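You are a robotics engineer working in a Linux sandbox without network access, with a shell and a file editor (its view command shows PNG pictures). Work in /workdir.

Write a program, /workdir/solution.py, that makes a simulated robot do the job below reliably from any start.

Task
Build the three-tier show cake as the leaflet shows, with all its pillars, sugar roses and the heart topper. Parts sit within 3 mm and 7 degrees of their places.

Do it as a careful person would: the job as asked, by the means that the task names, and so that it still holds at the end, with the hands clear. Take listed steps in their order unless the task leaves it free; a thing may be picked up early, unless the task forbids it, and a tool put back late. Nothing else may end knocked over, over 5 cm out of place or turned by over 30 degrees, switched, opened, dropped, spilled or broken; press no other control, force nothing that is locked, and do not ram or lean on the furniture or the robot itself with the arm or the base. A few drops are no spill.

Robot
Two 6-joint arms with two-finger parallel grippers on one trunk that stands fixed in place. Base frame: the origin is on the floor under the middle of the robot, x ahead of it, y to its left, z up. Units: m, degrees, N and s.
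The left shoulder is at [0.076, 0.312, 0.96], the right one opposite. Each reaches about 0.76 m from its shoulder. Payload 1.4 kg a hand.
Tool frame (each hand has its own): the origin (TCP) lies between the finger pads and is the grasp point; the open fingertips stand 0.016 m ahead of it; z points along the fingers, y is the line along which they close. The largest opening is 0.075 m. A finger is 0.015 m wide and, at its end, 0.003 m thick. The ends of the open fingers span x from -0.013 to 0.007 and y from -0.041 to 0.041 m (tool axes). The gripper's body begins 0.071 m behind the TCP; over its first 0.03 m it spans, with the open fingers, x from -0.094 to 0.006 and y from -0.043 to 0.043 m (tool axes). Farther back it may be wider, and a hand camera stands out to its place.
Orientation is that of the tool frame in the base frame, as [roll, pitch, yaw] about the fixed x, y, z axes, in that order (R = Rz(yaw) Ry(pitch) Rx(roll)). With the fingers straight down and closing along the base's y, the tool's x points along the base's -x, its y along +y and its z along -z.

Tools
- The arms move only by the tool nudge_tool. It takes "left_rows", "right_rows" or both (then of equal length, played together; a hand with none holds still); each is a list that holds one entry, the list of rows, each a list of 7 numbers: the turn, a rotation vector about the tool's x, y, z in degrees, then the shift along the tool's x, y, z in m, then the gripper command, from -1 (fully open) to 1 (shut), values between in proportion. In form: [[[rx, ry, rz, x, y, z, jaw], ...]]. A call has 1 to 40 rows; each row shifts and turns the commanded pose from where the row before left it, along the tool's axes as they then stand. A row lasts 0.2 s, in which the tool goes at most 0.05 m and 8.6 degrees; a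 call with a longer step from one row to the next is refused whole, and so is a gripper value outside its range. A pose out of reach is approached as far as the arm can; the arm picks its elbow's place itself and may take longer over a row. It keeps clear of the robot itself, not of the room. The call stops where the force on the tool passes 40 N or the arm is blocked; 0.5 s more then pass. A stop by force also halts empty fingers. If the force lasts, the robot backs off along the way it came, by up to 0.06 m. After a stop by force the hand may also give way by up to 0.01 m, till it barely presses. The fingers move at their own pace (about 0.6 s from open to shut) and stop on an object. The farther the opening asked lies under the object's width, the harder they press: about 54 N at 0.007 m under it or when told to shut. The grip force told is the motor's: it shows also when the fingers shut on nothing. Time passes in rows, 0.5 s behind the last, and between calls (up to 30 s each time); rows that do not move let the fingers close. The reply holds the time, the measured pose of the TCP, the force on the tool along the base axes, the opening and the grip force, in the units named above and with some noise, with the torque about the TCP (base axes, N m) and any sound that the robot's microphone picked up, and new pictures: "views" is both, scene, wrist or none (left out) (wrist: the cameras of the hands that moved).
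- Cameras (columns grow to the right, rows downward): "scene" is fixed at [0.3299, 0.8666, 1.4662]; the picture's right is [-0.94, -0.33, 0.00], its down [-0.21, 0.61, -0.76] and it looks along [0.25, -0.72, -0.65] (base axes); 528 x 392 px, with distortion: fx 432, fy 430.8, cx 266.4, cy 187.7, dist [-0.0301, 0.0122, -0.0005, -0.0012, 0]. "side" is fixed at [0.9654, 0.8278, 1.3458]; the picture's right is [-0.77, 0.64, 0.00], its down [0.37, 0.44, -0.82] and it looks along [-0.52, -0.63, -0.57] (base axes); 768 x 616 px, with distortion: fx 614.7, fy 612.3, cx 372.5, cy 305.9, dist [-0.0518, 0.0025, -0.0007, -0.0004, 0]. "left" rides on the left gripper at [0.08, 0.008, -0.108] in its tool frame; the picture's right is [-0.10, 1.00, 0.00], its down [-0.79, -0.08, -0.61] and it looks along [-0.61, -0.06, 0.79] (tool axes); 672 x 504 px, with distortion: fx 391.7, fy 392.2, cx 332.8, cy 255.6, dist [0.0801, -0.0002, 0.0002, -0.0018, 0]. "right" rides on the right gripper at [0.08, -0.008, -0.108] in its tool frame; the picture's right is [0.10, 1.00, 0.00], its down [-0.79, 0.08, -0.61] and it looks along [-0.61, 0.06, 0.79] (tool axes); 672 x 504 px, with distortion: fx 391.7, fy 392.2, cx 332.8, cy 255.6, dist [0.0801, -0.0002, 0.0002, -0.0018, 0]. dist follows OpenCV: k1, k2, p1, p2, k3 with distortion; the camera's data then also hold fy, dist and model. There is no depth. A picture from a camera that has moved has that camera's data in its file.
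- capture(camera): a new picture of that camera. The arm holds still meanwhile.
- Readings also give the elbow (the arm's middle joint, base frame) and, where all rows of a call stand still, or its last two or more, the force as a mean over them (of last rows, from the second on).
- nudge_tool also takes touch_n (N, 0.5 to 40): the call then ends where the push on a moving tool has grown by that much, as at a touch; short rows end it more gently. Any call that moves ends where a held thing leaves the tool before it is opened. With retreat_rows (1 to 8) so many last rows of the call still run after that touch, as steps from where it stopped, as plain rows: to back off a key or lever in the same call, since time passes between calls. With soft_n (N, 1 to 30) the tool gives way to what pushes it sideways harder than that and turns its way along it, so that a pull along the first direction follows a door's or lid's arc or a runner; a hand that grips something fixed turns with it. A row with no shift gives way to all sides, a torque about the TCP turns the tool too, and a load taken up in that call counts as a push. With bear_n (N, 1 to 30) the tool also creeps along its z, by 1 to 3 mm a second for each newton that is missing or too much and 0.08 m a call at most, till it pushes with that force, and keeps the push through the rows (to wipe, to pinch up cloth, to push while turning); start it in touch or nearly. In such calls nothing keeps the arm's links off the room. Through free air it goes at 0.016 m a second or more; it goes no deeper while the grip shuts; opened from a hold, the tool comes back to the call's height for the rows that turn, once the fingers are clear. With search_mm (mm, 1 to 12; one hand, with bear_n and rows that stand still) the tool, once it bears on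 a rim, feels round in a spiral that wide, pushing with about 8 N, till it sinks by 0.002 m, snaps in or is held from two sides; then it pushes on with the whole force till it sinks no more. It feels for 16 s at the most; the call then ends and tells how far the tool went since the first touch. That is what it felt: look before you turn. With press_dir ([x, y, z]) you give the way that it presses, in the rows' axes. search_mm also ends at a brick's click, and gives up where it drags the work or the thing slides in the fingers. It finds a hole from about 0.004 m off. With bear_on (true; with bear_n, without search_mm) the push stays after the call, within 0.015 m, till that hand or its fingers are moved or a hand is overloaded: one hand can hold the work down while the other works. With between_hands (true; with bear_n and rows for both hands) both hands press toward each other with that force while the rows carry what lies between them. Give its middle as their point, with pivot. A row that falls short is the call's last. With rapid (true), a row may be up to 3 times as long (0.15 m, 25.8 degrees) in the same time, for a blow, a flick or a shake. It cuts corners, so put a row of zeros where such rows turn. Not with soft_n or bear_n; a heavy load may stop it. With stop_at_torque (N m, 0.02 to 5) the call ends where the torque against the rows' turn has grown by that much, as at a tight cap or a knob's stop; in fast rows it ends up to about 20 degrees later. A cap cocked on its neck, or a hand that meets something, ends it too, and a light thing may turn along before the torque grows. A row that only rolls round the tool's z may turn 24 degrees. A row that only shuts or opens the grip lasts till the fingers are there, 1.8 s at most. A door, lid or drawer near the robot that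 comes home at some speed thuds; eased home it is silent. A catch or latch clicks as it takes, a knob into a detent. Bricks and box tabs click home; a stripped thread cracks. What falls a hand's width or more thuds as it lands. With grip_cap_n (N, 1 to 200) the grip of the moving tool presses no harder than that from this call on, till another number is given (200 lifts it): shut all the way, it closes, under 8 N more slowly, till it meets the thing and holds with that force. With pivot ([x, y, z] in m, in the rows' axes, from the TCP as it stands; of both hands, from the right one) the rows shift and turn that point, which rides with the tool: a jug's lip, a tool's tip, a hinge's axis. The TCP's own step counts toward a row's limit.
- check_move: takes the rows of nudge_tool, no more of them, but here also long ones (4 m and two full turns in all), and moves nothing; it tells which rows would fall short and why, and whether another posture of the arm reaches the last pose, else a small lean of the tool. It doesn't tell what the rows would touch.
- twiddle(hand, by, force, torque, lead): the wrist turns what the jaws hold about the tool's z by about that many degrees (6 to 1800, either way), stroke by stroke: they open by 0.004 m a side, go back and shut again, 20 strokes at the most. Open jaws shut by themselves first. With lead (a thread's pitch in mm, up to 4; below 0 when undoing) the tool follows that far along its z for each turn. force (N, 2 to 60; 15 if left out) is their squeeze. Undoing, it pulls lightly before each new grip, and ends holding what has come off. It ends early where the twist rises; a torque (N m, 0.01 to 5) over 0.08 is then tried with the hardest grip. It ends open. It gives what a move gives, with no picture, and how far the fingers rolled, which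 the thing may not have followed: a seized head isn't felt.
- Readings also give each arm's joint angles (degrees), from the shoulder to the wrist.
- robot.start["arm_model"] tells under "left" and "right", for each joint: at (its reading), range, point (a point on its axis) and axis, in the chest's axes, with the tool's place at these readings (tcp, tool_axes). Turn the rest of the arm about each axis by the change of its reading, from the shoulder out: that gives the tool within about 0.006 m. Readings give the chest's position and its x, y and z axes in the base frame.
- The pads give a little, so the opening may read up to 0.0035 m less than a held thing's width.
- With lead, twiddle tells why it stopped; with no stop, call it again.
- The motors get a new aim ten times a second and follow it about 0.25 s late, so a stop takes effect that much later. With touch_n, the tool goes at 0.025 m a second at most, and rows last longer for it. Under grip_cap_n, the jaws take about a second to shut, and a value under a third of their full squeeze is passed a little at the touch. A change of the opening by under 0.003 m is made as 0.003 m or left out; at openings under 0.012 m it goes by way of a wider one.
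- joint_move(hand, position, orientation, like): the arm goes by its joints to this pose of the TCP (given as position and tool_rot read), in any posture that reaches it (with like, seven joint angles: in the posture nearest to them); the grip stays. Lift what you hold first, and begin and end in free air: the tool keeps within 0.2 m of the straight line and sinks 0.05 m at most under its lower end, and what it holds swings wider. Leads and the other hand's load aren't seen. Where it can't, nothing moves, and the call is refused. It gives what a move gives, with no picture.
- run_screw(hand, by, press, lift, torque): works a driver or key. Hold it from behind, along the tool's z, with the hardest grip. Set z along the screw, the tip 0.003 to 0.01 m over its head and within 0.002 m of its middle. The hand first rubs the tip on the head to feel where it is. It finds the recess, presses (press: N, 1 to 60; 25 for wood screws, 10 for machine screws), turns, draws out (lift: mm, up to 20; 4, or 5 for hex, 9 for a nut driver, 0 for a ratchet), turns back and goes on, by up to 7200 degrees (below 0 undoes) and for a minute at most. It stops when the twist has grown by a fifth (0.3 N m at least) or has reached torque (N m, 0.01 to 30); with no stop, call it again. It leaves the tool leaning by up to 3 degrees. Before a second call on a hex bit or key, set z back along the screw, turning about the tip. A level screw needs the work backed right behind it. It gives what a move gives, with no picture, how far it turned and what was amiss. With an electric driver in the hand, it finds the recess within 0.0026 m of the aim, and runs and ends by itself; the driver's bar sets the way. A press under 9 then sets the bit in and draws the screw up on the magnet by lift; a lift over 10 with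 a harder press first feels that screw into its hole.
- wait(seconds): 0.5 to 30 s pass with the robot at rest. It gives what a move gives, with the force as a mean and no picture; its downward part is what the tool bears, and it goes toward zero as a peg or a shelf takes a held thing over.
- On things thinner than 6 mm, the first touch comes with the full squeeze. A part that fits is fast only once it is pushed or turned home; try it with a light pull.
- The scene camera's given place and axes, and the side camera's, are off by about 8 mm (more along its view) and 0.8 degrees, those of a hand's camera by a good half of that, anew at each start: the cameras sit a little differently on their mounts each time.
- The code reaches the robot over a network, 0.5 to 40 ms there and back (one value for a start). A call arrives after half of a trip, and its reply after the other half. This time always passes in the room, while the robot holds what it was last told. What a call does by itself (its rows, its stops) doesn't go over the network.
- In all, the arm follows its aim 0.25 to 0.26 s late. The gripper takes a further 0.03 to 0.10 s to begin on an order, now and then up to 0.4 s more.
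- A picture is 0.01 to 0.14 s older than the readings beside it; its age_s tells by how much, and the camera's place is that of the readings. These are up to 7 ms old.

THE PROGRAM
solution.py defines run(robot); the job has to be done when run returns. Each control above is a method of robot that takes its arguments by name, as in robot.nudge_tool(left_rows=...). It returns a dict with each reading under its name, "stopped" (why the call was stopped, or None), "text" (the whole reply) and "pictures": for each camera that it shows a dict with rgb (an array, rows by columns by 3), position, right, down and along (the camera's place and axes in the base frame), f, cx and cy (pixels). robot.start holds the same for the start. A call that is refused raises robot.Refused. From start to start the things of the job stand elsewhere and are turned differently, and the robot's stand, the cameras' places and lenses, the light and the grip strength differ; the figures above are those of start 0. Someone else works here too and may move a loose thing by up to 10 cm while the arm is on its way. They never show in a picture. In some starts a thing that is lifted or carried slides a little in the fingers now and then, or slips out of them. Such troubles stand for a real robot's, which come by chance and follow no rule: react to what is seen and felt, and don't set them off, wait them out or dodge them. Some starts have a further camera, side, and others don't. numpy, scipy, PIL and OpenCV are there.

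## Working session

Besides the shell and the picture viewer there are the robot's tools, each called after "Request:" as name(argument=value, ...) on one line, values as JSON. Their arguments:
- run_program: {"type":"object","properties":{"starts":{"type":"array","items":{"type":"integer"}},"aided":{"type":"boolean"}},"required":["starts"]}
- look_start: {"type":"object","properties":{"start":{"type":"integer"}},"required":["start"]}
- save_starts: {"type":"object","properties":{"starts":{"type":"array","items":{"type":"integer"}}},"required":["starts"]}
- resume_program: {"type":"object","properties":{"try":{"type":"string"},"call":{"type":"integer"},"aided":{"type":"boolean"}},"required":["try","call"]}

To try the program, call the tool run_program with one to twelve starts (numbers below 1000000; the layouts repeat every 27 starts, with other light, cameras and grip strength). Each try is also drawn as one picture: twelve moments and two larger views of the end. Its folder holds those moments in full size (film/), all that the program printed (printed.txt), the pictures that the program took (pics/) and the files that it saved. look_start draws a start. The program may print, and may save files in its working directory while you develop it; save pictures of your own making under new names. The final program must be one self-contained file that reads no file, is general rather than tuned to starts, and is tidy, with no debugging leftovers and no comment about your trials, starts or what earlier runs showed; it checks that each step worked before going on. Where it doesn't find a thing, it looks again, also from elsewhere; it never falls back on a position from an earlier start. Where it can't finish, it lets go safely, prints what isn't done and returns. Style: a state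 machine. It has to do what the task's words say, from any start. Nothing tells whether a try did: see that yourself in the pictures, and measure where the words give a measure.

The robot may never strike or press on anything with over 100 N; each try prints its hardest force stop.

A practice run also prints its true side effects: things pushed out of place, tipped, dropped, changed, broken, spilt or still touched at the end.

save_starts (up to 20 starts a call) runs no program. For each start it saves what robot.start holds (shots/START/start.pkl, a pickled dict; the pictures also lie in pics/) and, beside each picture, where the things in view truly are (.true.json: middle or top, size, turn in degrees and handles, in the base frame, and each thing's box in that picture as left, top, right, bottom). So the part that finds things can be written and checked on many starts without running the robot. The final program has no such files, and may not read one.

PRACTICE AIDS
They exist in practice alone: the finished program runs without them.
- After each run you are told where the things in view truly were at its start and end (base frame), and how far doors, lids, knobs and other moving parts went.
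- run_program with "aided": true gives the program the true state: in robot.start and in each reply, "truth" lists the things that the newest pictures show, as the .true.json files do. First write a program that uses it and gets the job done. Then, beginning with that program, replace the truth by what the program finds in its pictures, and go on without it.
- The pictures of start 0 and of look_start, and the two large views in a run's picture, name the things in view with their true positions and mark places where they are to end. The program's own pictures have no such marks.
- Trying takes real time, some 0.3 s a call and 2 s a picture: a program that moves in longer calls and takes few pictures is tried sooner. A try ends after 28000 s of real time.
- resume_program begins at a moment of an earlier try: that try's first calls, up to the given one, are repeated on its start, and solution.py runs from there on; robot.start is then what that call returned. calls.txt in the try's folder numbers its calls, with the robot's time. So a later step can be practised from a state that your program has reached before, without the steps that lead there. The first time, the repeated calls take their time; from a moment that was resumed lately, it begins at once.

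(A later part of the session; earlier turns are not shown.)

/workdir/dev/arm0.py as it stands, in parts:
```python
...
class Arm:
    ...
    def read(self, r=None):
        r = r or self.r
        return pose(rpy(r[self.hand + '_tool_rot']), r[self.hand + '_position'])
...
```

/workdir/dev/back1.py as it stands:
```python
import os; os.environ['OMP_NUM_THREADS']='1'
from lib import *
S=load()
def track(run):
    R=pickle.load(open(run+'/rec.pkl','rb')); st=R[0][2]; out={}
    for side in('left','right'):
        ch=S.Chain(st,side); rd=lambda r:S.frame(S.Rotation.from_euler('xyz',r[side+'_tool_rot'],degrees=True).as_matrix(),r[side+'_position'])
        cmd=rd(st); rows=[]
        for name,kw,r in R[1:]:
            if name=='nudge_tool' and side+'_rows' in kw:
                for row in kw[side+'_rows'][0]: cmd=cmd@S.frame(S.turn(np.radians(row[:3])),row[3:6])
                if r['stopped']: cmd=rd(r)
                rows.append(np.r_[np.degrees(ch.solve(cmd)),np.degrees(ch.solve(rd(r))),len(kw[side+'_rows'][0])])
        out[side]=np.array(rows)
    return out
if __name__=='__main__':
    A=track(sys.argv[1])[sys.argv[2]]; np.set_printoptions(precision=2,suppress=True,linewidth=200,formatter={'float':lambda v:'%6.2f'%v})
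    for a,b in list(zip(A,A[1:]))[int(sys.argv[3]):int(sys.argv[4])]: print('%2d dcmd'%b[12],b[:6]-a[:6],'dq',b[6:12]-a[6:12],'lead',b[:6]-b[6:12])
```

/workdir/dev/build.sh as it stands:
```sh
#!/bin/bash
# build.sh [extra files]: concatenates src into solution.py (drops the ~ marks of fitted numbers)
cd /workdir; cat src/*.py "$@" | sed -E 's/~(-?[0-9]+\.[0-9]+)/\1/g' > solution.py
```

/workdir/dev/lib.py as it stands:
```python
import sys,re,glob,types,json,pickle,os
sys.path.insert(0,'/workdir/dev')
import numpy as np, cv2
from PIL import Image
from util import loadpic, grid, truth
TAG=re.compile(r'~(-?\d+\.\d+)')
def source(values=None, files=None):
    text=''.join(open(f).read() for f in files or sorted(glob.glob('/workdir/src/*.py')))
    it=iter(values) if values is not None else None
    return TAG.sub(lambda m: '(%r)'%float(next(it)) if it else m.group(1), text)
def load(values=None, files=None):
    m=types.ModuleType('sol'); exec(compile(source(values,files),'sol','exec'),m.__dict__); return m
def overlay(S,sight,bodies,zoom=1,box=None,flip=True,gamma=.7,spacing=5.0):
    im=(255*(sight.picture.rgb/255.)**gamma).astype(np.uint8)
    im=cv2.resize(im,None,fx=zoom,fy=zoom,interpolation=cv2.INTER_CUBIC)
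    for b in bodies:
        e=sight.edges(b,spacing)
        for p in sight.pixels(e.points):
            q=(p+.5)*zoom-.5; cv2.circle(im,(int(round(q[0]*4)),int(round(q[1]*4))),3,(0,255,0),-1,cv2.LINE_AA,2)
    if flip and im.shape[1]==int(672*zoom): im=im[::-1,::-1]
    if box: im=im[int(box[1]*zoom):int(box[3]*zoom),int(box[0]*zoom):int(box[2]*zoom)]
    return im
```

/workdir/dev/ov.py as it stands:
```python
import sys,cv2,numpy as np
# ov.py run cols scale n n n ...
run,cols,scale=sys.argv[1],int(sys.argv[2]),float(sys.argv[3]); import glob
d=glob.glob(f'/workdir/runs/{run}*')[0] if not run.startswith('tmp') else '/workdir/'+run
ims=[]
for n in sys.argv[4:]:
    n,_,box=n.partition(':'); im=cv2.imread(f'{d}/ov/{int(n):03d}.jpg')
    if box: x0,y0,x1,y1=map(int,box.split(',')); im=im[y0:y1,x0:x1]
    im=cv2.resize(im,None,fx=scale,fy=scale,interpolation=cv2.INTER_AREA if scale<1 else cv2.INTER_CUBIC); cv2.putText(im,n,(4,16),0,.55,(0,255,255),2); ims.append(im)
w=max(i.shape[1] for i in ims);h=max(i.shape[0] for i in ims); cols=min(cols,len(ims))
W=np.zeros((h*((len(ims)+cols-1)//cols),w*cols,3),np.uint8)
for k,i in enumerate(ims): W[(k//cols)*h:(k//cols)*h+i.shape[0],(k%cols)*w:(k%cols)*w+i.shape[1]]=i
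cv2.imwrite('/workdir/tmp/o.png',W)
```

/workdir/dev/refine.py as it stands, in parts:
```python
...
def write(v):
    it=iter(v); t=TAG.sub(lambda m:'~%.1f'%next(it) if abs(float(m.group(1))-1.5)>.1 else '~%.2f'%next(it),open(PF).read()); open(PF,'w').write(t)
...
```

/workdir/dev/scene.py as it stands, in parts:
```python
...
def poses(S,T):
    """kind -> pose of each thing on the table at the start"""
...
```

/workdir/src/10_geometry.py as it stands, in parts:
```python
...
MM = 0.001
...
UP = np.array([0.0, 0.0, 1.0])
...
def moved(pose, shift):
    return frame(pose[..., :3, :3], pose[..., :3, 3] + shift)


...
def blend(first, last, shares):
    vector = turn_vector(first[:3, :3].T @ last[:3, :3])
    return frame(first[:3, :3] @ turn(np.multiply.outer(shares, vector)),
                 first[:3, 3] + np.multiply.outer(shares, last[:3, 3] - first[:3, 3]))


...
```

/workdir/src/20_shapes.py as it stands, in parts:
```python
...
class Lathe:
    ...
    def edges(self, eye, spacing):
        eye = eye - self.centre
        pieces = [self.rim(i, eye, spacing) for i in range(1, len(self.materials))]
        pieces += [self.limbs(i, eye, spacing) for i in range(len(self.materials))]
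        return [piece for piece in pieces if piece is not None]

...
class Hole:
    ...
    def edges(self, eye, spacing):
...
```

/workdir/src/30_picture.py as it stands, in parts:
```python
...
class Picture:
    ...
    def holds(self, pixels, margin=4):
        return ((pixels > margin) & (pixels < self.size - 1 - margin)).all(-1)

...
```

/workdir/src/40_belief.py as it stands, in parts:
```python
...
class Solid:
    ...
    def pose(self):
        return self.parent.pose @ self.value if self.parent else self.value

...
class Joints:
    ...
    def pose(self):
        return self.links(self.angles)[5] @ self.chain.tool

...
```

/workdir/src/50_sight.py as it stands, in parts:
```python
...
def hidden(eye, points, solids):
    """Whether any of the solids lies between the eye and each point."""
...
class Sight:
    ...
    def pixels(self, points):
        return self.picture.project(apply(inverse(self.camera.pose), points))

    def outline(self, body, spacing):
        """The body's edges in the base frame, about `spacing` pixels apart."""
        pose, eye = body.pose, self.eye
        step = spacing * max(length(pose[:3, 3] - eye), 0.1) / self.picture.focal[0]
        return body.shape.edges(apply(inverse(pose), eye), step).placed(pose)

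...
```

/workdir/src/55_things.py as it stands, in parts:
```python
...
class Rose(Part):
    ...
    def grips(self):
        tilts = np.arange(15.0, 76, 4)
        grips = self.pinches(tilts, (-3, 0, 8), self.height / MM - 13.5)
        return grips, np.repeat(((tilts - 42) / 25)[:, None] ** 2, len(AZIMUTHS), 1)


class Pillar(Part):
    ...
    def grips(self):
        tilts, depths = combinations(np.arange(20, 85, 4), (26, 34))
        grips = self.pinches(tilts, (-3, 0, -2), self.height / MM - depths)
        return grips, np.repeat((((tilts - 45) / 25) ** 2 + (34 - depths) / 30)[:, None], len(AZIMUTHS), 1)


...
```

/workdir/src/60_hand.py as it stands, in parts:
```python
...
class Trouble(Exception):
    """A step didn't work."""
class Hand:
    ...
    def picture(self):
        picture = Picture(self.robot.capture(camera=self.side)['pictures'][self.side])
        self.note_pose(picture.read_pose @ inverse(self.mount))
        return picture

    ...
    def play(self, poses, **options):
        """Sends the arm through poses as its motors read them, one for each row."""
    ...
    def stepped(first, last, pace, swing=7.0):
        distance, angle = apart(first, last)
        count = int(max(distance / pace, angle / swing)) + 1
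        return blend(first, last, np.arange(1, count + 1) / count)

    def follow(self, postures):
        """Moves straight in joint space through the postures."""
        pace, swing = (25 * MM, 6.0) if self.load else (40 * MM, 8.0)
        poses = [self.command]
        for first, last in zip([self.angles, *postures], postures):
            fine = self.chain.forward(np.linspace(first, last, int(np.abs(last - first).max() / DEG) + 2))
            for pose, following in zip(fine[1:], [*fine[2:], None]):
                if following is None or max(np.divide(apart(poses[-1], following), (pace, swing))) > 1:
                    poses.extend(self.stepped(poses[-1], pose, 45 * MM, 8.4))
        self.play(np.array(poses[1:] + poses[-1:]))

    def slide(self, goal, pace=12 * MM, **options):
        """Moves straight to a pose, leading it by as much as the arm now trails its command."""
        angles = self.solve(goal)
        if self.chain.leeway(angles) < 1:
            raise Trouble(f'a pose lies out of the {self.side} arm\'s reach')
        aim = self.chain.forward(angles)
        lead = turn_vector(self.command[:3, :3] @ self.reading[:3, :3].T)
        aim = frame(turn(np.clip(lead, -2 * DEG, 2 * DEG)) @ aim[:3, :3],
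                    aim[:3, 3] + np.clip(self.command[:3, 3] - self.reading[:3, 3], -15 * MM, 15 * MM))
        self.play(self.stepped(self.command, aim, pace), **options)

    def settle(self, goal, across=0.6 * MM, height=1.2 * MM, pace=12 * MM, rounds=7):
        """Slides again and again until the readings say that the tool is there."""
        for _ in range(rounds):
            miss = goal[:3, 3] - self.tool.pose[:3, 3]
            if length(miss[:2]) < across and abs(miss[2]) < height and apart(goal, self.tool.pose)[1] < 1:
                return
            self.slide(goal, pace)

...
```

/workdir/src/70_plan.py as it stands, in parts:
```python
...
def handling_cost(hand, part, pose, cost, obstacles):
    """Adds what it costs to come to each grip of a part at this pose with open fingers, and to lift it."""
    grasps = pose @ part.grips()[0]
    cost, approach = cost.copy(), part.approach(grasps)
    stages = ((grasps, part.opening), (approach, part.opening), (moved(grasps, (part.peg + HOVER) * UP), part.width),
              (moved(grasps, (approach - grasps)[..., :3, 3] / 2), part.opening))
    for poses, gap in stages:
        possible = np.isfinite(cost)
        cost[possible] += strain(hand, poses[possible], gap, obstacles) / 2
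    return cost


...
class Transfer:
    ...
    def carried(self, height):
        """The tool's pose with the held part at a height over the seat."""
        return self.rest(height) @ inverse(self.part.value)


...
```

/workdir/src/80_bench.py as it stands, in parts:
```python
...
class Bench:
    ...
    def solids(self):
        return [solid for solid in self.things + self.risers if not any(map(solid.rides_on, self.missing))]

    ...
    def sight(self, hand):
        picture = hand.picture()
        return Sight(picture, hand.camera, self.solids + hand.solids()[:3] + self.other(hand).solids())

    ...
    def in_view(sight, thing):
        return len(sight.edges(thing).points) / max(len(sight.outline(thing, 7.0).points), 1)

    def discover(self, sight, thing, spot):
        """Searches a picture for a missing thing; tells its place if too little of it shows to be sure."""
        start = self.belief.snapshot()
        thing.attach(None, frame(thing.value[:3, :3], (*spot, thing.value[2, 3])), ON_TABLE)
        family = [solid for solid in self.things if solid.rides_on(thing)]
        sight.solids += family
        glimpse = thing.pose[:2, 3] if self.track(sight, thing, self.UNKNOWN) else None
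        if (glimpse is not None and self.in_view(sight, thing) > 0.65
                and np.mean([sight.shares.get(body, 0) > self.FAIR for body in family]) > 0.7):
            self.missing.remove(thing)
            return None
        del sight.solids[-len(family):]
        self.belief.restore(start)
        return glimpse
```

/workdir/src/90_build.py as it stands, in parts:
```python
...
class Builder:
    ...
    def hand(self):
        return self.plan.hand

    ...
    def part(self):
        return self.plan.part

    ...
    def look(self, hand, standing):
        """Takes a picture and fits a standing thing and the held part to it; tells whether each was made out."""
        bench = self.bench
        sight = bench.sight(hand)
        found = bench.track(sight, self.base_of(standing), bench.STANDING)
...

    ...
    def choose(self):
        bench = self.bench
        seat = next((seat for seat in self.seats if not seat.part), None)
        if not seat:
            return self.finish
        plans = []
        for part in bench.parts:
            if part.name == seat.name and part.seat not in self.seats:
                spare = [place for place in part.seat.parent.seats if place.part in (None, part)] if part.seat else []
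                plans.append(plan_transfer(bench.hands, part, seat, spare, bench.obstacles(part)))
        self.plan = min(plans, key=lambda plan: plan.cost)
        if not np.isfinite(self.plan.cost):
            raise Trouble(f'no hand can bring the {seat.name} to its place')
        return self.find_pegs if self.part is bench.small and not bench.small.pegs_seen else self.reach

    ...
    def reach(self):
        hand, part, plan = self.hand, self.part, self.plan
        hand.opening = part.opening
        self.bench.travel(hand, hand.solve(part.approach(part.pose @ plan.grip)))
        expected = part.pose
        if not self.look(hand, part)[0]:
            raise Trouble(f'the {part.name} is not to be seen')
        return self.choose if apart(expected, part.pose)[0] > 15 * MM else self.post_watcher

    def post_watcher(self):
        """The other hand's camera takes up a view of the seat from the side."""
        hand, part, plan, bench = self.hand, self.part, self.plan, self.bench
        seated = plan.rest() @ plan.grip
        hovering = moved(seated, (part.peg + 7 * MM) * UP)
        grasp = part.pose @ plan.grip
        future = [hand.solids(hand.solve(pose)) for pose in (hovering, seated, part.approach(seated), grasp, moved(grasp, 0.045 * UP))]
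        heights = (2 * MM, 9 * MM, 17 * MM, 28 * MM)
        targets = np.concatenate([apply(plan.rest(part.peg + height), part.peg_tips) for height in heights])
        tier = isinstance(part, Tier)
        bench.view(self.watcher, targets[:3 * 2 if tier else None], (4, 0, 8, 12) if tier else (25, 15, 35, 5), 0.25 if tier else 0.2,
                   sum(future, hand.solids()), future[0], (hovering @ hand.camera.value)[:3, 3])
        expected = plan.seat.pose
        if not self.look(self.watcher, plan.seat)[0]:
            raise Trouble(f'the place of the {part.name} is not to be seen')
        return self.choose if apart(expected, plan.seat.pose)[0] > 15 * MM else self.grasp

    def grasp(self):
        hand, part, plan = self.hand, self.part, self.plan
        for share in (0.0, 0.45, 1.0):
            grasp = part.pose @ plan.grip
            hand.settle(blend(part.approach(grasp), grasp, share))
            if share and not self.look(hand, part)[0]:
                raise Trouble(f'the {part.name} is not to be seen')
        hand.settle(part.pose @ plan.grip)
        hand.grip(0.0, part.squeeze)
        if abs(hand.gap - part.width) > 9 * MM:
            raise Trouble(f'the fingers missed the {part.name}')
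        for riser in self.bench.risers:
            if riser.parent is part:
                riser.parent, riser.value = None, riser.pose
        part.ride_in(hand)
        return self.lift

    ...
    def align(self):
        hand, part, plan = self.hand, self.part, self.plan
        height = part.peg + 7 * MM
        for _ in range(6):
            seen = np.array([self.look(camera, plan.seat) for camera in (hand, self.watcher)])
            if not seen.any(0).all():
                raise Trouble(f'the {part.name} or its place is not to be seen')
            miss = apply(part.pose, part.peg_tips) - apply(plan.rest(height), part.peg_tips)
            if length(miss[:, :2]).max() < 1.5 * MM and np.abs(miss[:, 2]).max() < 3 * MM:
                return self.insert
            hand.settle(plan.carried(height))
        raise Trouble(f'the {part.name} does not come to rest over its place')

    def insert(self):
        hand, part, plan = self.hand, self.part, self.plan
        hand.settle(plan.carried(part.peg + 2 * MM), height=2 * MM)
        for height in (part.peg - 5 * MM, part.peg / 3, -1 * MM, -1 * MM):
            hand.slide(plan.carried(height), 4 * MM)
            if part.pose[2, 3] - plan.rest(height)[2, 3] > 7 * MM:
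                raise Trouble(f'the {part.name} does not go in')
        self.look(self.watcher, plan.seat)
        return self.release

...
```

```bash
cd /workdir && python3 - <<'E'
p='src/80_bench.py'; s=open(p).read()
s=s.replace('''        return len(sight.edges(thing).points) / max(len(sight.outline(thing, 7.0).points), 1)
''','''        """Which share of a thing's outline lies in the picture and clear of the arms."""
        points = sight.outline(thing, 7.0).points
        arms = [solid for solid in sight.solids if solid.halo]
        return np.mean(sight.picture.holds(sight.pixels(points)) & ~hidden(sight.eye, points, arms))
''')
s=s.replace("self.in_view(sight, thing) > 0.65","self.in_view(sight, thing) > 0.55")
open(p,'w').write(s)
p='src/60_hand.py'; s=open(p).read()
s=s.replace("self.play(self.stepped(self.command, aim, pace), **options)","self.play(np.r_[self.stepped(self.command, aim, pace), [aim] * 2], **options)")
s=s.replace("self.play(np.array(poses[1:] + poses[-1:]))","self.play(np.array(poses[1:] + poses[-1:] * 3))")
open(p,'w').write(s)
p='src/70_plan.py'; s=open(p).read()
s=s.replace("""    grasps = pose @ part.grips()[0]
    cost, approach = cost.copy(), part.approach(grasps)
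""","""    grasps, across = pose @ part.grips()[0], -pose[1, 3] * np.sign(hand.chain.points[0, 1])
    cost, approach = cost + 8 * max(across, 0), part.approach(grasps)
""")
open(p,'w').write(s)
p='src/90_build.py'; s=open(p).read()
s=s.replace("not bench.small.pegs_seen else self.reach","not bench.small.pegs_seen else self.post_watcher")
s=s.replace("15 * MM else self.post_watcher","15 * MM else self.grasp").replace("plan.seat.pose)[0] > 15 * MM else self.grasp","plan.seat.pose)[0] > 15 * MM else self.reach")
s=s.replace("sum(future, hand.solids())","sum(future, [])")
s=s.replace("(hovering, seated, part.approach(seated), grasp, moved(grasp, 0.045 * UP))","(hovering, seated, part.approach(seated), grasp, part.approach(grasp))")
s=s.replace("""        for share in (0.0, 0.45, 1.0):
            grasp = part.pose @ plan.grip
            hand.settle(blend(part.approach(grasp), grasp, share))
            if share and not self.look(hand, part)[0]:
                raise Trouble(f'the {part.name} is not to be seen')
        hand.settle(part.pose @ plan.grip)
""","""        for share, tolerance in ((0.0, 2.5 * MM), (0.35, 1.2 * MM), (1.0, 1.5 * MM)):
            grasp = part.pose @ plan.grip
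            hand.settle(blend(part.approach(grasp), grasp, share), tolerance, 1.2 * tolerance)
            if share and not self.look(hand, part)[0]:
                raise Trouble(f'the {part.name} is not to be seen')
        hand.settle(part.pose @ plan.grip, 1.2 * MM)
""")
s=s.replace("            hand.settle(plan.carried(height))","            hand.settle(plan.carried(height), 1 * MM, 2 * MM)")
s=s.replace("hand.settle(plan.carried(part.peg + 2 * MM), height=2 * MM)","hand.settle(plan.carried(part.peg + 2 * MM), 0.8 * MM, 2 * MM)")
open(p,'w').write(s)
E
dev/build.sh dev/wrap.py
```

```text
(no output)
```

Request:
run_program(starts=[2,10], aided=true)

```text
start 2: the program ran to its end; ended at 104 s after 77 calls; force stops 0; side effects: show pink2 is still touched; picture: runs/011_start2/film.png
truly, at the start (base frame, m): large dummy tier middle [0.568, 0.03, 0.783], turned -89.0 degrees; medium dummy tier middle [0.486, 0.44, 0.803], turned -77.0 degrees; small dummy tier middle [0.601, -0.324, 0.798], turned -71.0 degrees; long pillar middle [0.444, 0.264, 0.794], turned 91.0 degrees; short pillar middle [0.445, 0.208, 0.786], turned 91.0 degrees; long pillar middle [0.502, 0.265, 0.794], turned 91.0 degrees; short pillar middle [0.503, 0.209, 0.786], turned 91.0 degrees; long pillar middle [0.56, 0.266, 0.794], turned 91.0 degrees; short pillar middle [0.561, 0.21, 0.786], turned 91.0 degrees; pink sugar rose middle [0.482, -0.202, 0.774], turned -119.0 degrees; pink sugar rose middle [0.538, -0.145, 0.774], turned 141.0 degrees; pink sugar rose middle [0.598, -0.199, 0.774], turned -19.0 degrees; red sugar rose middle [0.48, -0.146, 0.778], turned 91.0 degrees; yellow sugar rose middle [0.54, -0.201, 0.774], turned -69.0 degrees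; heart topper middle [0.596, -0.143, 0.793], turned -89.0 degrees; wooden riser middle [0.486, 0.44, 0.758], turned 78.0 degrees
truly, at the end (base frame, m): large dummy tier middle [0.568, 0.03, 0.783], turned -89.0 degrees; medium dummy tier middle [0.486, 0.44, 0.803], turned -77.0 degrees; small dummy tier middle [0.601, -0.324, 0.798], turned -71.0 degrees; long pillar middle [0.444, 0.264, 0.794], turned 91.0 degrees; short pillar middle [0.445, 0.208, 0.786], turned 91.0 degrees; long pillar middle [0.502, 0.265, 0.794], turned 91.0 degrees; short pillar middle [0.503, 0.209, 0.786], turned 91.0 degrees; long pillar middle [0.56, 0.266, 0.794], turned 91.0 degrees; short pillar middle [0.561, 0.21, 0.786], turned 91.0 degrees; pink sugar rose middle [0.482, -0.202, 0.774], turned -119.0 degrees; pink sugar rose middle [0.608, 0.099, 0.852], turned 141.0 degrees; pink sugar rose middle [0.597, -0.199, 0.774], turned -19.0 degrees; red sugar rose middle [0.569, 0.03, 0.829], turned 91.0 degrees; yellow sugar rose middle [0.539, -0.201, 0.774], turned -69.0 degrees; heart topper middle [0.596, -0.143, 0.793], turned -89.0 degrees; pillar rack middle [0.502, 0.237, 0.758], turned -89.0 degrees
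the pink rose does not go in
placed 1/14, 77 calls, 27 pictures, 119 s

start 10: the program ran to its end; ended at 61 s after 48 calls; force stops 0; side effects: show red is still touched; picture: runs/011_start10/film.png
truly, at the start (base frame, m): large dummy tier middle [0.542, 0.033, 0.783], turned -97.0 degrees; medium dummy tier middle [0.635, 0.406, 0.803], turned -96.0 degrees; small dummy tier middle [0.523, -0.341, 0.798], turned -74.0 degrees; long pillar middle [0.472, 0.273, 0.794], turned 90.0 degrees; short pillar middle [0.472, 0.217, 0.786], turned 90.0 degrees; long pillar middle [0.53, 0.273, 0.794], turned 90.0 degrees; short pillar middle [0.53, 0.217, 0.786], turned 90.0 degrees; long pillar middle [0.588, 0.273, 0.794], turned 90.0 degrees; short pillar middle [0.588, 0.217, 0.786], turned 90.0 degrees; pink sugar rose middle [0.463, -0.211, 0.774], turned -119.0 degrees; pink sugar rose middle [0.521, -0.154, 0.774], turned 141.0 degrees; pink sugar rose middle [0.579, -0.209, 0.774], turned -19.0 degrees; red sugar rose middle [0.463, -0.155, 0.778], turned 91.0 degrees; yellow sugar rose middle [0.521, -0.21, 0.774], turned -69.0 degrees; heart topper middle [0.579, -0.153, 0.793], turned -89.0 degrees; wooden riser middle [0.523, -0.341, 0.758], turned 81.0 degrees
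truly, at the end (base frame, m): large dummy tier middle [0.542, 0.033, 0.783], turned -97.0 degrees; medium dummy tier middle [0.635, 0.406, 0.803], turned -96.0 degrees; small dummy tier middle [0.523, -0.341, 0.798], turned -74.0 degrees; long pillar middle [0.472, 0.273, 0.794], turned 90.0 degrees; short pillar middle [0.472, 0.217, 0.786], turned 90.0 degrees; long pillar middle [0.53, 0.273, 0.794], turned 90.0 degrees; short pillar middle [0.53, 0.217, 0.786], turned 90.0 degrees; long pillar middle [0.588, 0.273, 0.794], turned 90.0 degrees; short pillar middle [0.588, 0.217, 0.786], turned 90.0 degrees; pink sugar rose middle [0.463, -0.211, 0.774], turned -119.0 degrees; pink sugar rose middle [0.52, -0.154, 0.774], turned 141.0 degrees; pink sugar rose middle [0.579, -0.209, 0.774], turned -19.0 degrees; red sugar rose middle [0.54, 0.036, 0.859], turned 89.0 degrees; yellow sugar rose middle [0.521, -0.21, 0.774], turned -69.0 degrees; heart topper middle [0.578, -0.153, 0.793], turned -89.0 degrees; pillar rack middle [0.53, 0.245, 0.758], turned -90.0 degrees
the red rose does not come to rest over its place
placed 0/14, 48 calls, 21 pictures, 84 s
```

```bash
cd /workdir && cut -c1-170 runs/011_start2/log.txt | awk '/== carry/{n++} n>=1' | grep -v "^      c.*gap 4" ; echo; cut -c1-170 runs/011_start10/log.txt | awk '/== lift/{n++} n>=1' | grep -v "^      c"
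```

```text
== carry [59s c34] 
      c35 R rows 13 at [561.7, 28.1, 898.7] lead [0.7, -0.3, -2.2] gap 34.0 sq 29 F [-2.0, -2.0, -0.0]
== align [62s c35] 
   pic13 R large tier: ok 0.93 moved 3.8mm 0.3deg at [567.6, 28.9, 740.0] yaw 0.9  0.1s
   pic13 R red rose: ok 0.95 moved 0.5mm 0.2deg at [566.8, 27.9, 866.4] yaw 1.1 inhand [15.3, 0.0, 26.1] lean 0.4  0.0s
   pic14 L large tier: ok 0.85 moved 0.2mm 0.0deg at [567.5, 28.7, 740.0] yaw 0.8  0.1s
   pic14 L red rose: ok 0.94 moved 1.7mm 0.4deg at [565.6, 27.4, 867.6] yaw 1.1 inhand [15.4, -0.2, 24.5] lean 0.7  0.0s
      c38 R rows 3 at [562.6, 27.8, 883.5] lead [1.4, -0.3, -1.3] gap 34.0 sq 29 F [-6.0, -6.0, -1.0]
    settle 1 calls miss [0.4, 0.2, 1.0] 0.4deg
   pic15 R large tier: ok 0.94 moved 0.2mm 0.0deg at [567.5, 28.7, 740.0] yaw 0.8  0.1s
   pic15 R red rose: ok 0.94 moved 0.3mm 0.7deg at [566.9, 28.8, 855.3] yaw 0.9 inhand [15.6, -0.1, 24.6] lean 0.3  0.0s
   pic16 L large tier: ok 0.88 moved 0.1mm 0.0deg at [567.4, 28.7, 740.0] yaw 0.8  0.1s
   pic16 L red rose: ok 0.97 moved 0.3mm 0.7deg at [567.0, 28.8, 855.6] yaw 0.9 inhand [15.4, -0.2, 24.5] lean 0.7  0.0s
    truth [0.568, 0.03, 0.857] 91.0 tilt 2 [0.833, 0.882]
== insert [68s c40] 
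      c41 R rows 3 at [562.2, 27.5, 874.1] lead [1.9, -0.1, 3.9] gap 34.0 sq 29 F [-6.0, -3.0, -2.0]
      c42 R rows 3 at [562.8, 27.5, 879.3] lead [1.8, 0.4, 4.2] gap 34.0 sq 29 F [-1.0, 0.0, -1.0]
    settle 2 calls miss [-0.3, 0.5, 0.3] 0.3deg
      c43 R rows 4 at [563.5, 28.5, 875.8] lead [0.9, -0.0, 1.1] gap 34.0 sq 29 F [1.0, 1.0, 0.0]
      c44 R rows 6 at [562.6, 26.9, 864.5] lead [1.0, 1.1, -0.4] gap 34.0 sq 29 F [-1.0, -1.0, -0.0]
      c45 R rows 5 at [562.8, 27.6, 857.1] lead [0.9, 1.6, -2.9] gap 34.0 sq 29 F [2.0, 2.0, 0.0]
      c46 R rows 3 at [563.1, 28.2, 856.3] lead [0.4, 1.4, -4.7] gap 34.0 sq 29 F [0.0, -0.0, 1.0]
   pic17 L large tier: ok 0.90 moved 0.3mm 0.0deg at [567.1, 28.6, 740.0] yaw 0.8  0.1s
   pic17 L red rose: ok 1.00 moved 0.6mm 0.2deg at [567.7, 28.9, 827.3] yaw 0.9 inhand [15.5, -0.1, 24.6] lean 0.3  0.0s
    truth [0.569, 0.03, 0.829] 91.0 tilt 1 [0.805, 0.853]
== release [76s c47] 
      c48 R rows 1 at [562.7, 28.5, 855.5] lead [0.6, 1.1, -4.2] gap 55.8 sq 0 F [-1.0, -0.0, 0.0]
    settle 0 calls miss [0.2, -0.3, 0.5] 0.1deg
      c49 R rows 4 at [555.8, 26.3, 869.1] lead [-0.4, 1.3, 4.7] gap 55.8 sq 0 F [2.0, 2.0, 0.0]
      c50 R rows 5 at [546.8, 24.9, 898.9] lead [-0.6, 1.6, 5.6] gap 55.8 sq 0 F [0.0, 0.0, -0.0]
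   pic18 L large tier: ok 0.92 moved 0.1mm 0.0deg at [567.2, 28.6, 740.0] yaw 0.8  0.1s
    truth [0.569, 0.03, 0.829] 91.0 tilt 0 [0.805, 0.853]
== choose [80s c51] 
== post_watcher [82s c51] 
   pic19 R large tier: ok 0.96 moved 1.5mm 0.2deg at [567.2, 28.7, 740.0] yaw 0.8  0.1s
== reach [85s c52] pink rose left tilt 47 cost 1.2 seat pink rose
      c53 R rows 21 at [269.5, -452.3, 987.9] lead [-1.5, 0.7, 0.8] gap 55.8 sq 0 F [0.0, -0.0, 0.0]
   pic20 L flower rack: ok 0.97 moved 5.9mm 0.5deg at [538.5, -174.3, 740.0] yaw 1.4  0.1s
== grasp [91s c55] 
    settle 1 calls miss [0.3, -0.5, 1.1] 0.3deg
    settle 4 calls miss [0.2, -0.1, 0.9] 0.1deg
   pic21 L flower rack: ok 0.94 moved 0.4mm 0.1deg at [538.5, -174.2, 740.0] yaw 1.4  0.1s
    settle 1 calls miss [0.8, -0.3, -1.7] 0.3deg
   pic22 L flower rack: ok 0.95 moved 0.5mm 0.1deg at [538.5, -174.2, 740.0] yaw 1.5  0.1s
    settle 1 calls miss [-0.2, 0.9, -1.0] 0.4deg
      c65 L rows 3 at [532.3, -141.4, 796.2] lead [-0.8, -0.6, -1.0] gap 24.8 sq 28 F [0.0, -0.0, -1.0]
    truth [0.538, -0.145, 0.775] 142.0 tilt 0 [0.755, 0.795]
== lift [101s c65] 
      c66 L rows 4 at [531.7, -141.0, 797.7] lead [-0.2, -0.8, 8.5] gap 24.8 sq 28 F [-0.0, 0.0, -1.0]
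      c67 L rows 7 at [532.1, -141.5, 837.6] lead [0.1, -0.8, 7.3] gap 24.8 sq 28 F [4.0, -2.0, -1.0]
   pic23 L pink rose: ok 0.75 moved 1.3mm 0.4deg at [537.9, -147.4, 817.5] yaw 1.4 inhand [8.8, 0.1, 19.4] lean 0.3  0.0s
    truth [0.538, -0.144, 0.815] 142.0 tilt 1 [0.795, 0.836]
== carry [106s c68] 
      c69 L rows 19 at [597.6, 103.2, 880.8] lead [1.7, -0.6, 6.4] gap 24.8 sq 28 F [3.0, 1.0, -0.0]
== align [110s c69] 
   pic24 L large tier: ok 0.96 moved 2.1mm 0.2deg at [567.5, 29.2, 740.0] yaw 0.9  0.1s
   pic24 L pink rose: ok 0.94 moved 0.4mm 0.2deg at [602.8, 96.0, 859.7] yaw 1.1 inhand [8.6, 0.0, 19.8] lean 1.6  0.0s
   pic25 R large tier: ok 0.93 moved 2.9mm 0.2deg at [567.4, 29.2, 740.0] yaw 0.9  0.1s
   pic25 R pink rose: FAIL 0.00 0.00 0.00 moved 0.0mm 0.0deg at [602.8, 96.1, 859.7] yaw 1.1 inhand [8.6, 0.0, 19.8] lean 1.6  0.0s
      c72 L rows 3 at [599.4, 104.2, 875.3] lead [1.4, -1.0, 7.2] gap 24.8 sq 28 F [2.0, -1.0, -1.0]
    settle 1 calls miss [-0.1, -0.6, 0.4] 0.2deg
   pic26 L large tier: ok 0.95 moved 0.2mm 0.0deg at [567.4, 29.2, 740.0] yaw 0.9  0.1s
   pic26 L pink rose: ok 0.94 moved 0.4mm 0.3deg at [606.0, 97.7, 855.0] yaw 0.7 inhand [8.5, 0.0, 20.1] lean 0.3  0.0s
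   pic27 R large tier: ok 0.93 moved 0.0mm 0.0deg at [567.4, 29.2, 740.0] yaw 0.9  0.0s
   pic27 R pink rose: FAIL 0.00 0.00 0.00 moved 0.0mm 0.0deg at [606.0, 97.7, 855.0] yaw 0.7 inhand [8.5, 0.0, 20.1] lean 0.3  0.0s
    truth [0.606, 0.1, 0.854] 141.0 tilt 0 [0.834, 0.875]
== insert [115s c74] 
      c75 L rows 3 at [600.5, 103.8, 873.8] lead [-0.2, -0.8, 4.5] gap 24.8 sq 28 F [2.0, -0.0, -0.0]
      c76 L rows 3 at [598.2, 103.7, 871.7] lead [0.5, -0.6, 3.6] gap 24.8 sq 28 F [-1.0, -1.0, -1.0]
    settle 2 calls miss [0.8, 0.1, -0.9] 0.2deg
      c77 L rows 4 at [600.4, 102.9, 871.9] lead [-0.9, 0.3, -4.5] gap 24.8 sq 28 F [-0.0, -0.0, 1.0]
END 1

== lift [48s c21] 
   pic9 R red rose: ok 0.93 moved 0.5mm 0.9deg at [456.9, -150.8, 816.2] yaw 1.3 inhand [13.4, -0.1, 24.7] lean 0.6  0.0s
    truth [0.46, -0.156, 0.817] 91.0 tilt 1 [0.793, 0.841]
== carry [52s c24] 
== align [57s c25] 
   pic10 R large tier: ok 0.85 moved 2.8mm 0.4deg at [537.4, 39.0, 740.0] yaw -6.4  0.1s
   pic10 R red rose: ok 0.79 moved 0.9mm 0.3deg at [539.0, 36.3, 866.1] yaw -6.0 inhand [13.1, -0.2, 25.5] lean 0.4  0.0s
   pic11 L large tier: ok 0.80 moved 0.3mm 0.0deg at [537.4, 39.1, 740.0] yaw -6.4  0.1s
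   pic11 L red rose: ok 0.84 moved 0.8mm 0.2deg at [538.4, 36.3, 866.6] yaw -6.0 inhand [13.2, -0.3, 24.8] lean 0.2  0.0s
    settle 1 calls miss [-0.4, 0.4, -1.3] 0.4deg
   pic12 R large tier: ok 0.84 moved 0.9mm 0.0deg at [537.3, 39.3, 740.0] yaw -6.4  0.1s
   pic12 R red rose: ok 0.75 moved 0.2mm 0.3deg at [537.4, 38.0, 857.6] yaw -6.3 inhand [13.3, -0.2, 24.9] lean 0.1  0.0s
   pic13 L large tier: ok 0.82 moved 0.1mm 0.0deg at [537.4, 39.2, 740.0] yaw -6.4  0.1s
   pic13 L red rose: ok 0.86 moved 0.5mm 0.3deg at [537.7, 37.8, 857.9] yaw -6.3 inhand [12.9, -0.3, 24.8] lean 0.3  0.0s
    settle 1 calls miss [-0.5, -0.1, 1.9] 0.5deg
   pic14 R large tier: ok 0.85 moved 0.2mm 0.0deg at [537.4, 39.1, 740.0] yaw -6.4  0.1s
   pic14 R red rose: ok 0.72 0.77 moved 2.1mm 4.7deg at [537.5, 39.2, 852.2] yaw -6.7 inhand [14.1, -0.2, 26.5] lean 4.9  0.1s
   pic15 L large tier: ok 0.84 moved 0.1mm 0.0deg at [537.5, 39.2, 740.0] yaw -6.4  0.1s
   pic15 L red rose: ok 0.81 moved 0.8mm 2.2deg at [537.3, 39.0, 852.9] yaw -6.7 inhand [13.9, -0.4, 25.8] lean 2.7  0.0s
    settle 3 calls miss [0.3, -0.7, 0.2] 0.3deg
   pic16 R large tier: ok 0.84 moved 0.8mm 0.1deg at [537.5, 39.1, 740.0] yaw -6.4  0.1s
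   pic16 R red rose: ok 0.68 0.78 moved 2.8mm 7.3deg at [536.5, 39.6, 852.9] yaw -6.2 inhand [16.0, -0.4, 27.6] lean 7.1  0.1s
   pic17 L large tier: ok 0.82 moved 0.2mm 0.0deg at [537.4, 39.2, 740.0] yaw -6.4  0.1s
   pic17 L red rose: ok 0.68 0.90 moved 4.0mm 10.0deg at [537.1, 38.1, 856.5] yaw -6.4 inhand [12.9, -1.8, 25.6] lean 3.0  0.1s
    settle 3 calls miss [-0.5, -0.2, 0.3] 0.2deg
   pic18 R large tier: ok 0.83 moved 1.6mm 0.2deg at [537.5, 38.9, 740.0] yaw -6.5  0.1s
   pic18 R red rose: ok 0.68 0.78 moved 2.5mm 11.4deg at [535.5, 39.7, 854.1] yaw -12.2 inhand [15.0, -2.6, 26.7] lean 9.9  0.1s
   pic19 L large tier: ok 0.84 moved 0.3mm 0.1deg at [537.5, 39.1, 740.0] yaw -6.5  0.1s
   pic19 L red rose: ok 0.69 0.87 moved 2.2mm 8.2deg at [536.5, 39.1, 855.9] yaw -12.0 inhand [13.1, -3.2, 26.0] lean 3.1  0.1s
    settle 2 calls miss [0.0, 0.8, 0.9] 0.1deg
   pic20 R large tier: ok 0.88 moved 1.4mm 0.2deg at [537.6, 39.0, 740.0] yaw -6.6  0.1s
   pic20 R red rose: ok 0.83 moved 1.5mm 3.1deg at [535.9, 39.2, 853.1] yaw -6.4 inhand [14.3, -3.0, 26.9] lean 3.3  0.0s
   pic21 L large tier: ok 0.85 moved 0.3mm 0.1deg at [537.5, 39.2, 740.0] yaw -6.5  0.1s
   pic21 L red rose: ok 0.84 moved 1.0mm 1.1deg at [535.6, 39.0, 854.1] yaw -6.4 inhand [13.9, -3.2, 26.0] lean 2.3  0.0s
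    settle 1 calls miss [0.2, 0.1, 0.6] 0.5deg
END 0
```

```bash
cd /workdir && python3 dev/ov.py 011_start10 3 1.6 12:200,150,470,420 13:200,150,470,420 14:200,150,470,420 15:200,150,470,420 16:200,150,470,420 17:200,150,470,420
```

```text
(no output)
```

View /workdir/tmp/o.png

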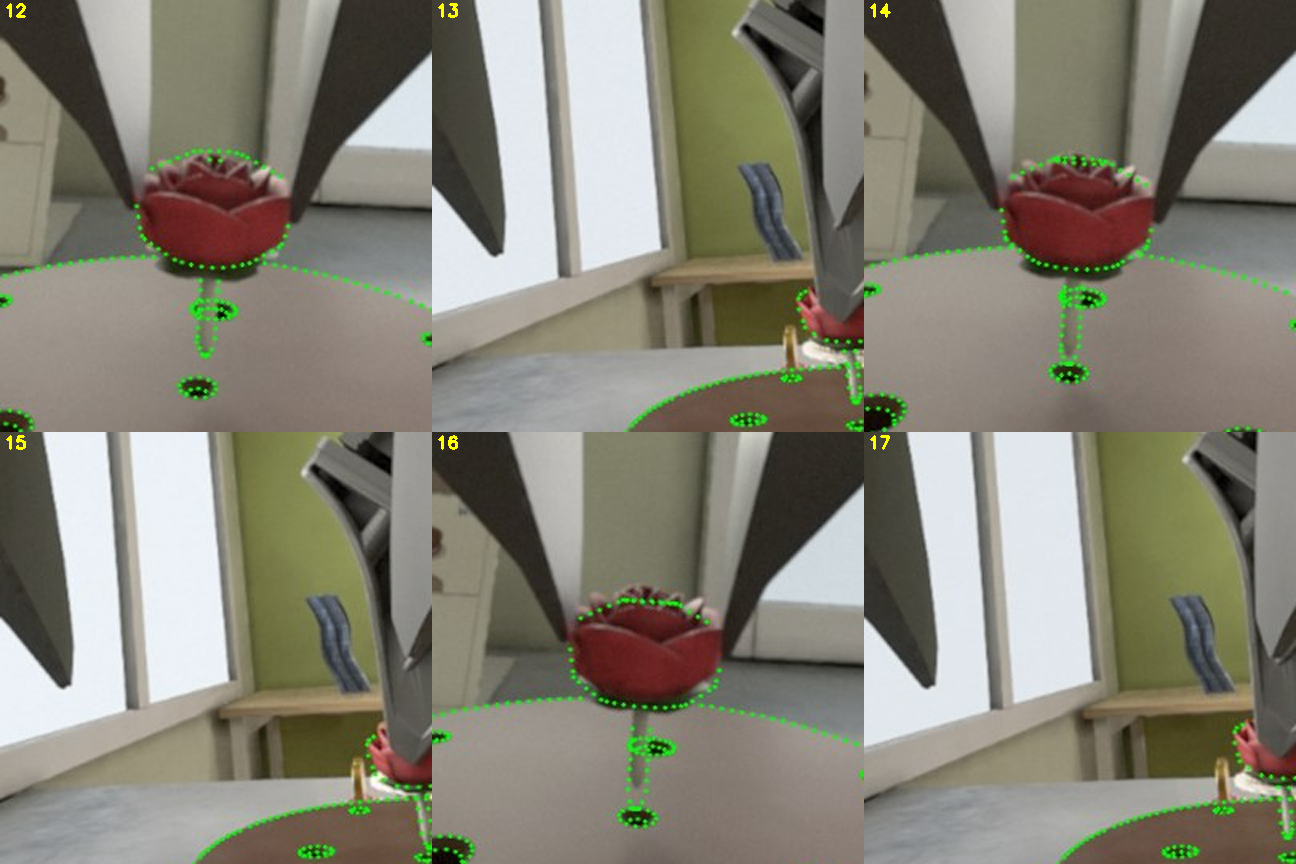

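```bash
cd /workdir && python3 - <<'E'
import cv2,glob,numpy as np
def P(run,n):
    f=sorted(g for g in glob.glob(f'runs/{run}/pics/*.png') if '000_' not in g)[n-1]; return cv2.imread(f)[::-1,::-1]
z=lambda im,b,k=4:cv2.resize(im[b[1]:b[3],b[0]:b[2]],None,fx=k,fy=k,interpolation=cv2.INTER_CUBIC)
a=cv2.imread('runs/011_start10/ov/013.jpg'); b=cv2.imread('runs/011_start2/ov/016.jpg')
r2=np.hstack([z(P('011_start10',13),(410,305,522,425)),z(P('011_start2',26),(280,230,392,350)),z(P('011_start2',15),(280,230,392,350))])
cv2.imwrite('tmp/o.png',np.vstack([np.hstack([a,b]),r2]))
E
```

```text
(no output)
```

View /workdir/tmp/o.png

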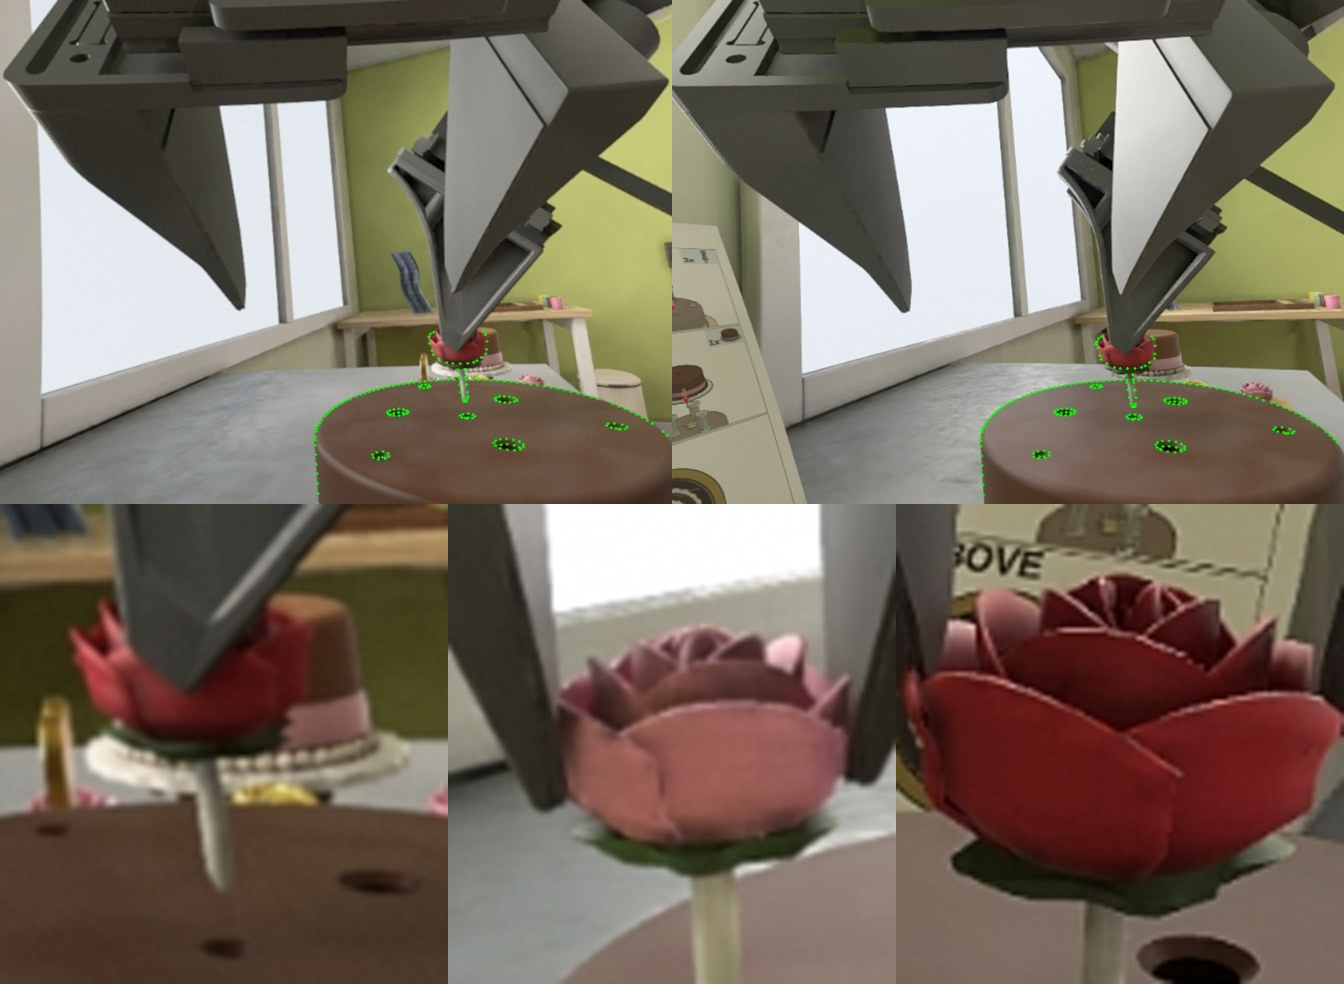

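```bash
cd /workdir && cat > dev/back2.py <<'E'
from back1 import *
np.set_printoptions(precision=2,suppress=True,linewidth=200,formatter={'float':lambda v:'%6.2f'%v})
for run in sys.argv[1:]:
  for side,A in track(run).items():
    if len(A)<8: continue
    dq=np.diff(A[:,6:12],axis=0); lead=(A[:,:6]-A[:,6:12])[1:]; ok=A[1:,8]>45
    f=lambda j,m:(np.median(lead[m,j]),np.std(lead[m,j])) if m.sum()>1 else (np.nan,np.nan)
    P=np.array([f(j,ok&(dq[:,j]>.4)) for j in range(6)]); N=np.array([f(j,ok&(dq[:,j]<-.4)) for j in range(6)])
    print(run[5:],side[0],'d',(P[:,0]-N[:,0])/2,'g',(P[:,0]+N[:,0])/2,'sd',(P[:,1]+N[:,1])/2)
E
python3 dev/back2.py runs/011_start2 runs/011_start10 runs/010_start0;  python3 dev/back1.py runs/011_start2 left 3 30; python3 dev/back1.py runs/011_start10 right 12 30
```

```text
011_start2 l d [  0.12   0.43   0.14   0.04   0.30   0.15] g [ -0.03  -0.18   0.22  -0.22  -0.06   0.04] sd [  0.06   0.22   0.35   0.39   0.06   0.13]
011_start2 r d [  0.17   0.40   0.08   0.09   0.33   0.28] g [ -0.07  -0.02  -0.25  -0.02  -0.07  -0.02] sd [  0.07   0.19   0.30   0.33   0.12   0.04]
011_start10 r d [  0.18   0.46   0.33   0.57   0.36   0.19] g [  0.03  -0.07  -0.17   0.01   0.06   0.03] sd [  0.05   0.18   0.35   0.37   0.17   0.19]
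010_start0 r d [  0.06   0.29   0.18   0.30   0.19   0.05] g [ -0.02  -0.06  -0.06  -0.02  -0.09   0.01] sd [  0.12   0.24   0.29   0.23   0.21   0.11]
13 dcmd [-18.99  31.09 -17.54 -34.62 -53.70 -62.70] dq [-18.84  30.09 -16.19 -35.38 -53.00 -62.23] lead [ -0.16   0.59  -0.65   0.30  -0.43  -0.28]
15 dcmd [ 41.33  21.30 -20.89  -9.43  46.78  42.74] dq [ 41.05  21.79 -21.95  -8.61  46.14  42.21] lead [  0.12   0.10   0.42  -0.52   0.20   0.25]
 3 dcmd [  0.43  -0.15   0.16  -0.38   0.47   0.84] dq [  0.35   0.07  -0.17   0.03   0.27   0.97] lead [  0.20  -0.13   0.75  -0.93   0.40   0.11]
 4 dcmd [  0.03   2.83  -2.03  -1.08  -0.03  -0.17] dq [  0.01   2.31  -0.85  -1.75  -0.08  -0.05] lead [  0.22   0.39  -0.43  -0.25   0.46  -0.01]
 3 dcmd [  0.02   0.52  -1.14   0.64   0.07  -0.13] dq [  0.18   0.63  -1.66   0.71   0.37  -0.00] lead [  0.07   0.28   0.08  -0.32   0.16  -0.14]
 3 dcmd [ -0.15  -0.11   0.53  -0.09  -0.30  -0.13] dq [ -0.28   0.04   0.59  -0.52  -0.18   0.01] lead [  0.20   0.12   0.02   0.11   0.04  -0.28]
 3 dcmd [  0.13  -0.15  -0.05   0.42  -0.12  -0.15] dq [  0.15  -0.08  -0.02   0.40  -0.04  -0.24] lead [  0.17   0.05  -0.00   0.13  -0.03  -0.18]
 5 dcmd [  0.01   5.78  -5.14  -0.76   0.08   0.14] dq [  0.02   5.60  -5.21  -0.18  -0.08   0.00] lead [  0.16   0.23   0.08  -0.44   0.12  -0.04]
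 3 dcmd [ -0.01   0.23   0.05  -0.59   0.09   0.23] dq [  0.08   0.08   0.45  -1.24   0.23   0.09] lead [  0.07   0.39  -0.33   0.20  -0.02   0.09]
 3 dcmd [  0.00   0.00   0.00   0.00   0.00   0.00] dq [ -0.01   0.31  -0.37   0.26  -0.02   0.05] lead [  0.08   0.08   0.04  -0.06   0.00   0.04]
 4 dcmd [ -0.01  -1.06  -0.51   1.56  -0.01  -0.01] dq [ -0.01  -0.13  -0.30   0.73  -0.10  -0.02] lead [  0.08  -0.85  -0.18   0.78   0.09   0.06]
 7 dcmd [ -0.03  -3.05  -2.85   5.59   0.07  -0.01] dq [ -0.04  -3.01  -3.45   6.56  -0.03  -0.03] lead [  0.09  -0.89   0.42  -0.18   0.18   0.08]
19 dcmd [-27.51 -18.39  23.56  -0.79 -20.33 -20.04] dq [-27.28 -18.59  23.60  -0.15 -19.60 -19.87] lead [ -0.14  -0.69   0.38  -0.83  -0.55  -0.10]
 3 dcmd [ -0.40  -0.28   2.36  -3.59  -0.68  -0.20] dq [ -0.48  -0.13   2.23  -3.51  -0.87  -0.43] lead [ -0.05  -0.84   0.51  -0.91  -0.36   0.14]
 3 dcmd [  0.05  -0.02   1.21  -1.56   0.09   0.26] dq [ -0.06  -0.22   1.36  -2.21  -0.22   0.33] lead [  0.06  -0.63   0.35  -0.26  -0.05   0.06]
 3 dcmd [  0.09   0.28  -0.21   0.64   0.20  -0.03] dq [  0.07   0.03   0.11   0.46  -0.01  -0.00] lead [  0.09  -0.38   0.03  -0.09   0.15   0.04]
 4 dcmd [  0.04   0.81   0.39  -1.09   0.22  -0.02] dq [  0.05   0.08   0.25  -1.08   0.10   0.02] lead [  0.07   0.36   0.17  -0.10   0.27   0.00]
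 3 dcmd [  0.42   0.75   1.07  -1.59   0.57   0.65] dq [  0.39   0.70   0.71  -0.99   0.58   0.47] lead [  0.23   0.73  -0.77   0.37   0.49   0.50]
 3 dcmd [  0.08   0.09   0.26  -0.42  -0.11   0.25] dq [  0.17   0.45  -0.12  -0.00   0.23   0.65] lead [  0.14   0.37  -0.40  -0.05   0.15   0.09]
 3 dcmd [  0.70  -2.21   4.62  -4.59   1.98  -0.99] dq [  0.74  -0.97   3.96  -3.89   1.95  -0.52] lead [  0.09  -0.86   0.26  -0.74   0.19  -0.38]
 3 dcmd [ -0.06  -1.45   0.98  -0.91  -0.10  -0.54] dq [ -0.03  -1.60   0.68  -0.75   0.00  -0.68] lead [  0.06  -0.71   0.56  -0.90   0.08  -0.23]
 3 dcmd [ -0.04   0.14   0.32  -0.16  -0.09   0.14] dq [  0.08   0.01   0.72  -0.66   0.06   0.03] lead [ -0.06  -0.59   0.16  -0.40  -0.08  -0.12]
 3 dcmd [ -0.94   1.57  -4.00   3.96  -2.90   0.91] dq [ -0.84   0.21  -2.94   2.98  -2.93   0.56] lead [ -0.15   0.77  -0.90   0.59  -0.05   0.22]
 3 dcmd [ -0.13   1.13  -0.73   0.81  -0.04   0.31] dq [ -0.27   1.27  -0.65   0.75  -0.17   0.19] lead [ -0.02   0.63  -0.98   0.65   0.09   0.34]
 3 dcmd [  0.13  -0.13  -0.07   0.07   0.15   0.11] dq [  0.11   0.28  -0.84   0.65   0.12   0.19] lead [  0.01   0.22  -0.22   0.07   0.12   0.26]
 3 dcmd [ -1.44  -4.80   9.66  -9.75  -5.37  -5.29] dq [ -1.21  -3.98   9.37  -9.32  -4.81  -4.93] lead [ -0.22  -0.60   0.08  -0.37  -0.43  -0.10]
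 3 dcmd [ -0.20  -1.04   0.66  -0.64  -0.61  -0.32] dq [ -0.29  -1.13   1.00  -0.86  -0.76  -0.29] lead [ -0.13  -0.51  -0.26  -0.14  -0.28  -0.12]
 3 dcmd [  0.03  -1.75   3.83  -4.36   0.41  -0.11] dq [ -0.06  -1.75   3.68  -3.95  -0.06  -0.09] lead [ -0.03  -0.51  -0.12  -0.56   0.19  -0.15]
```

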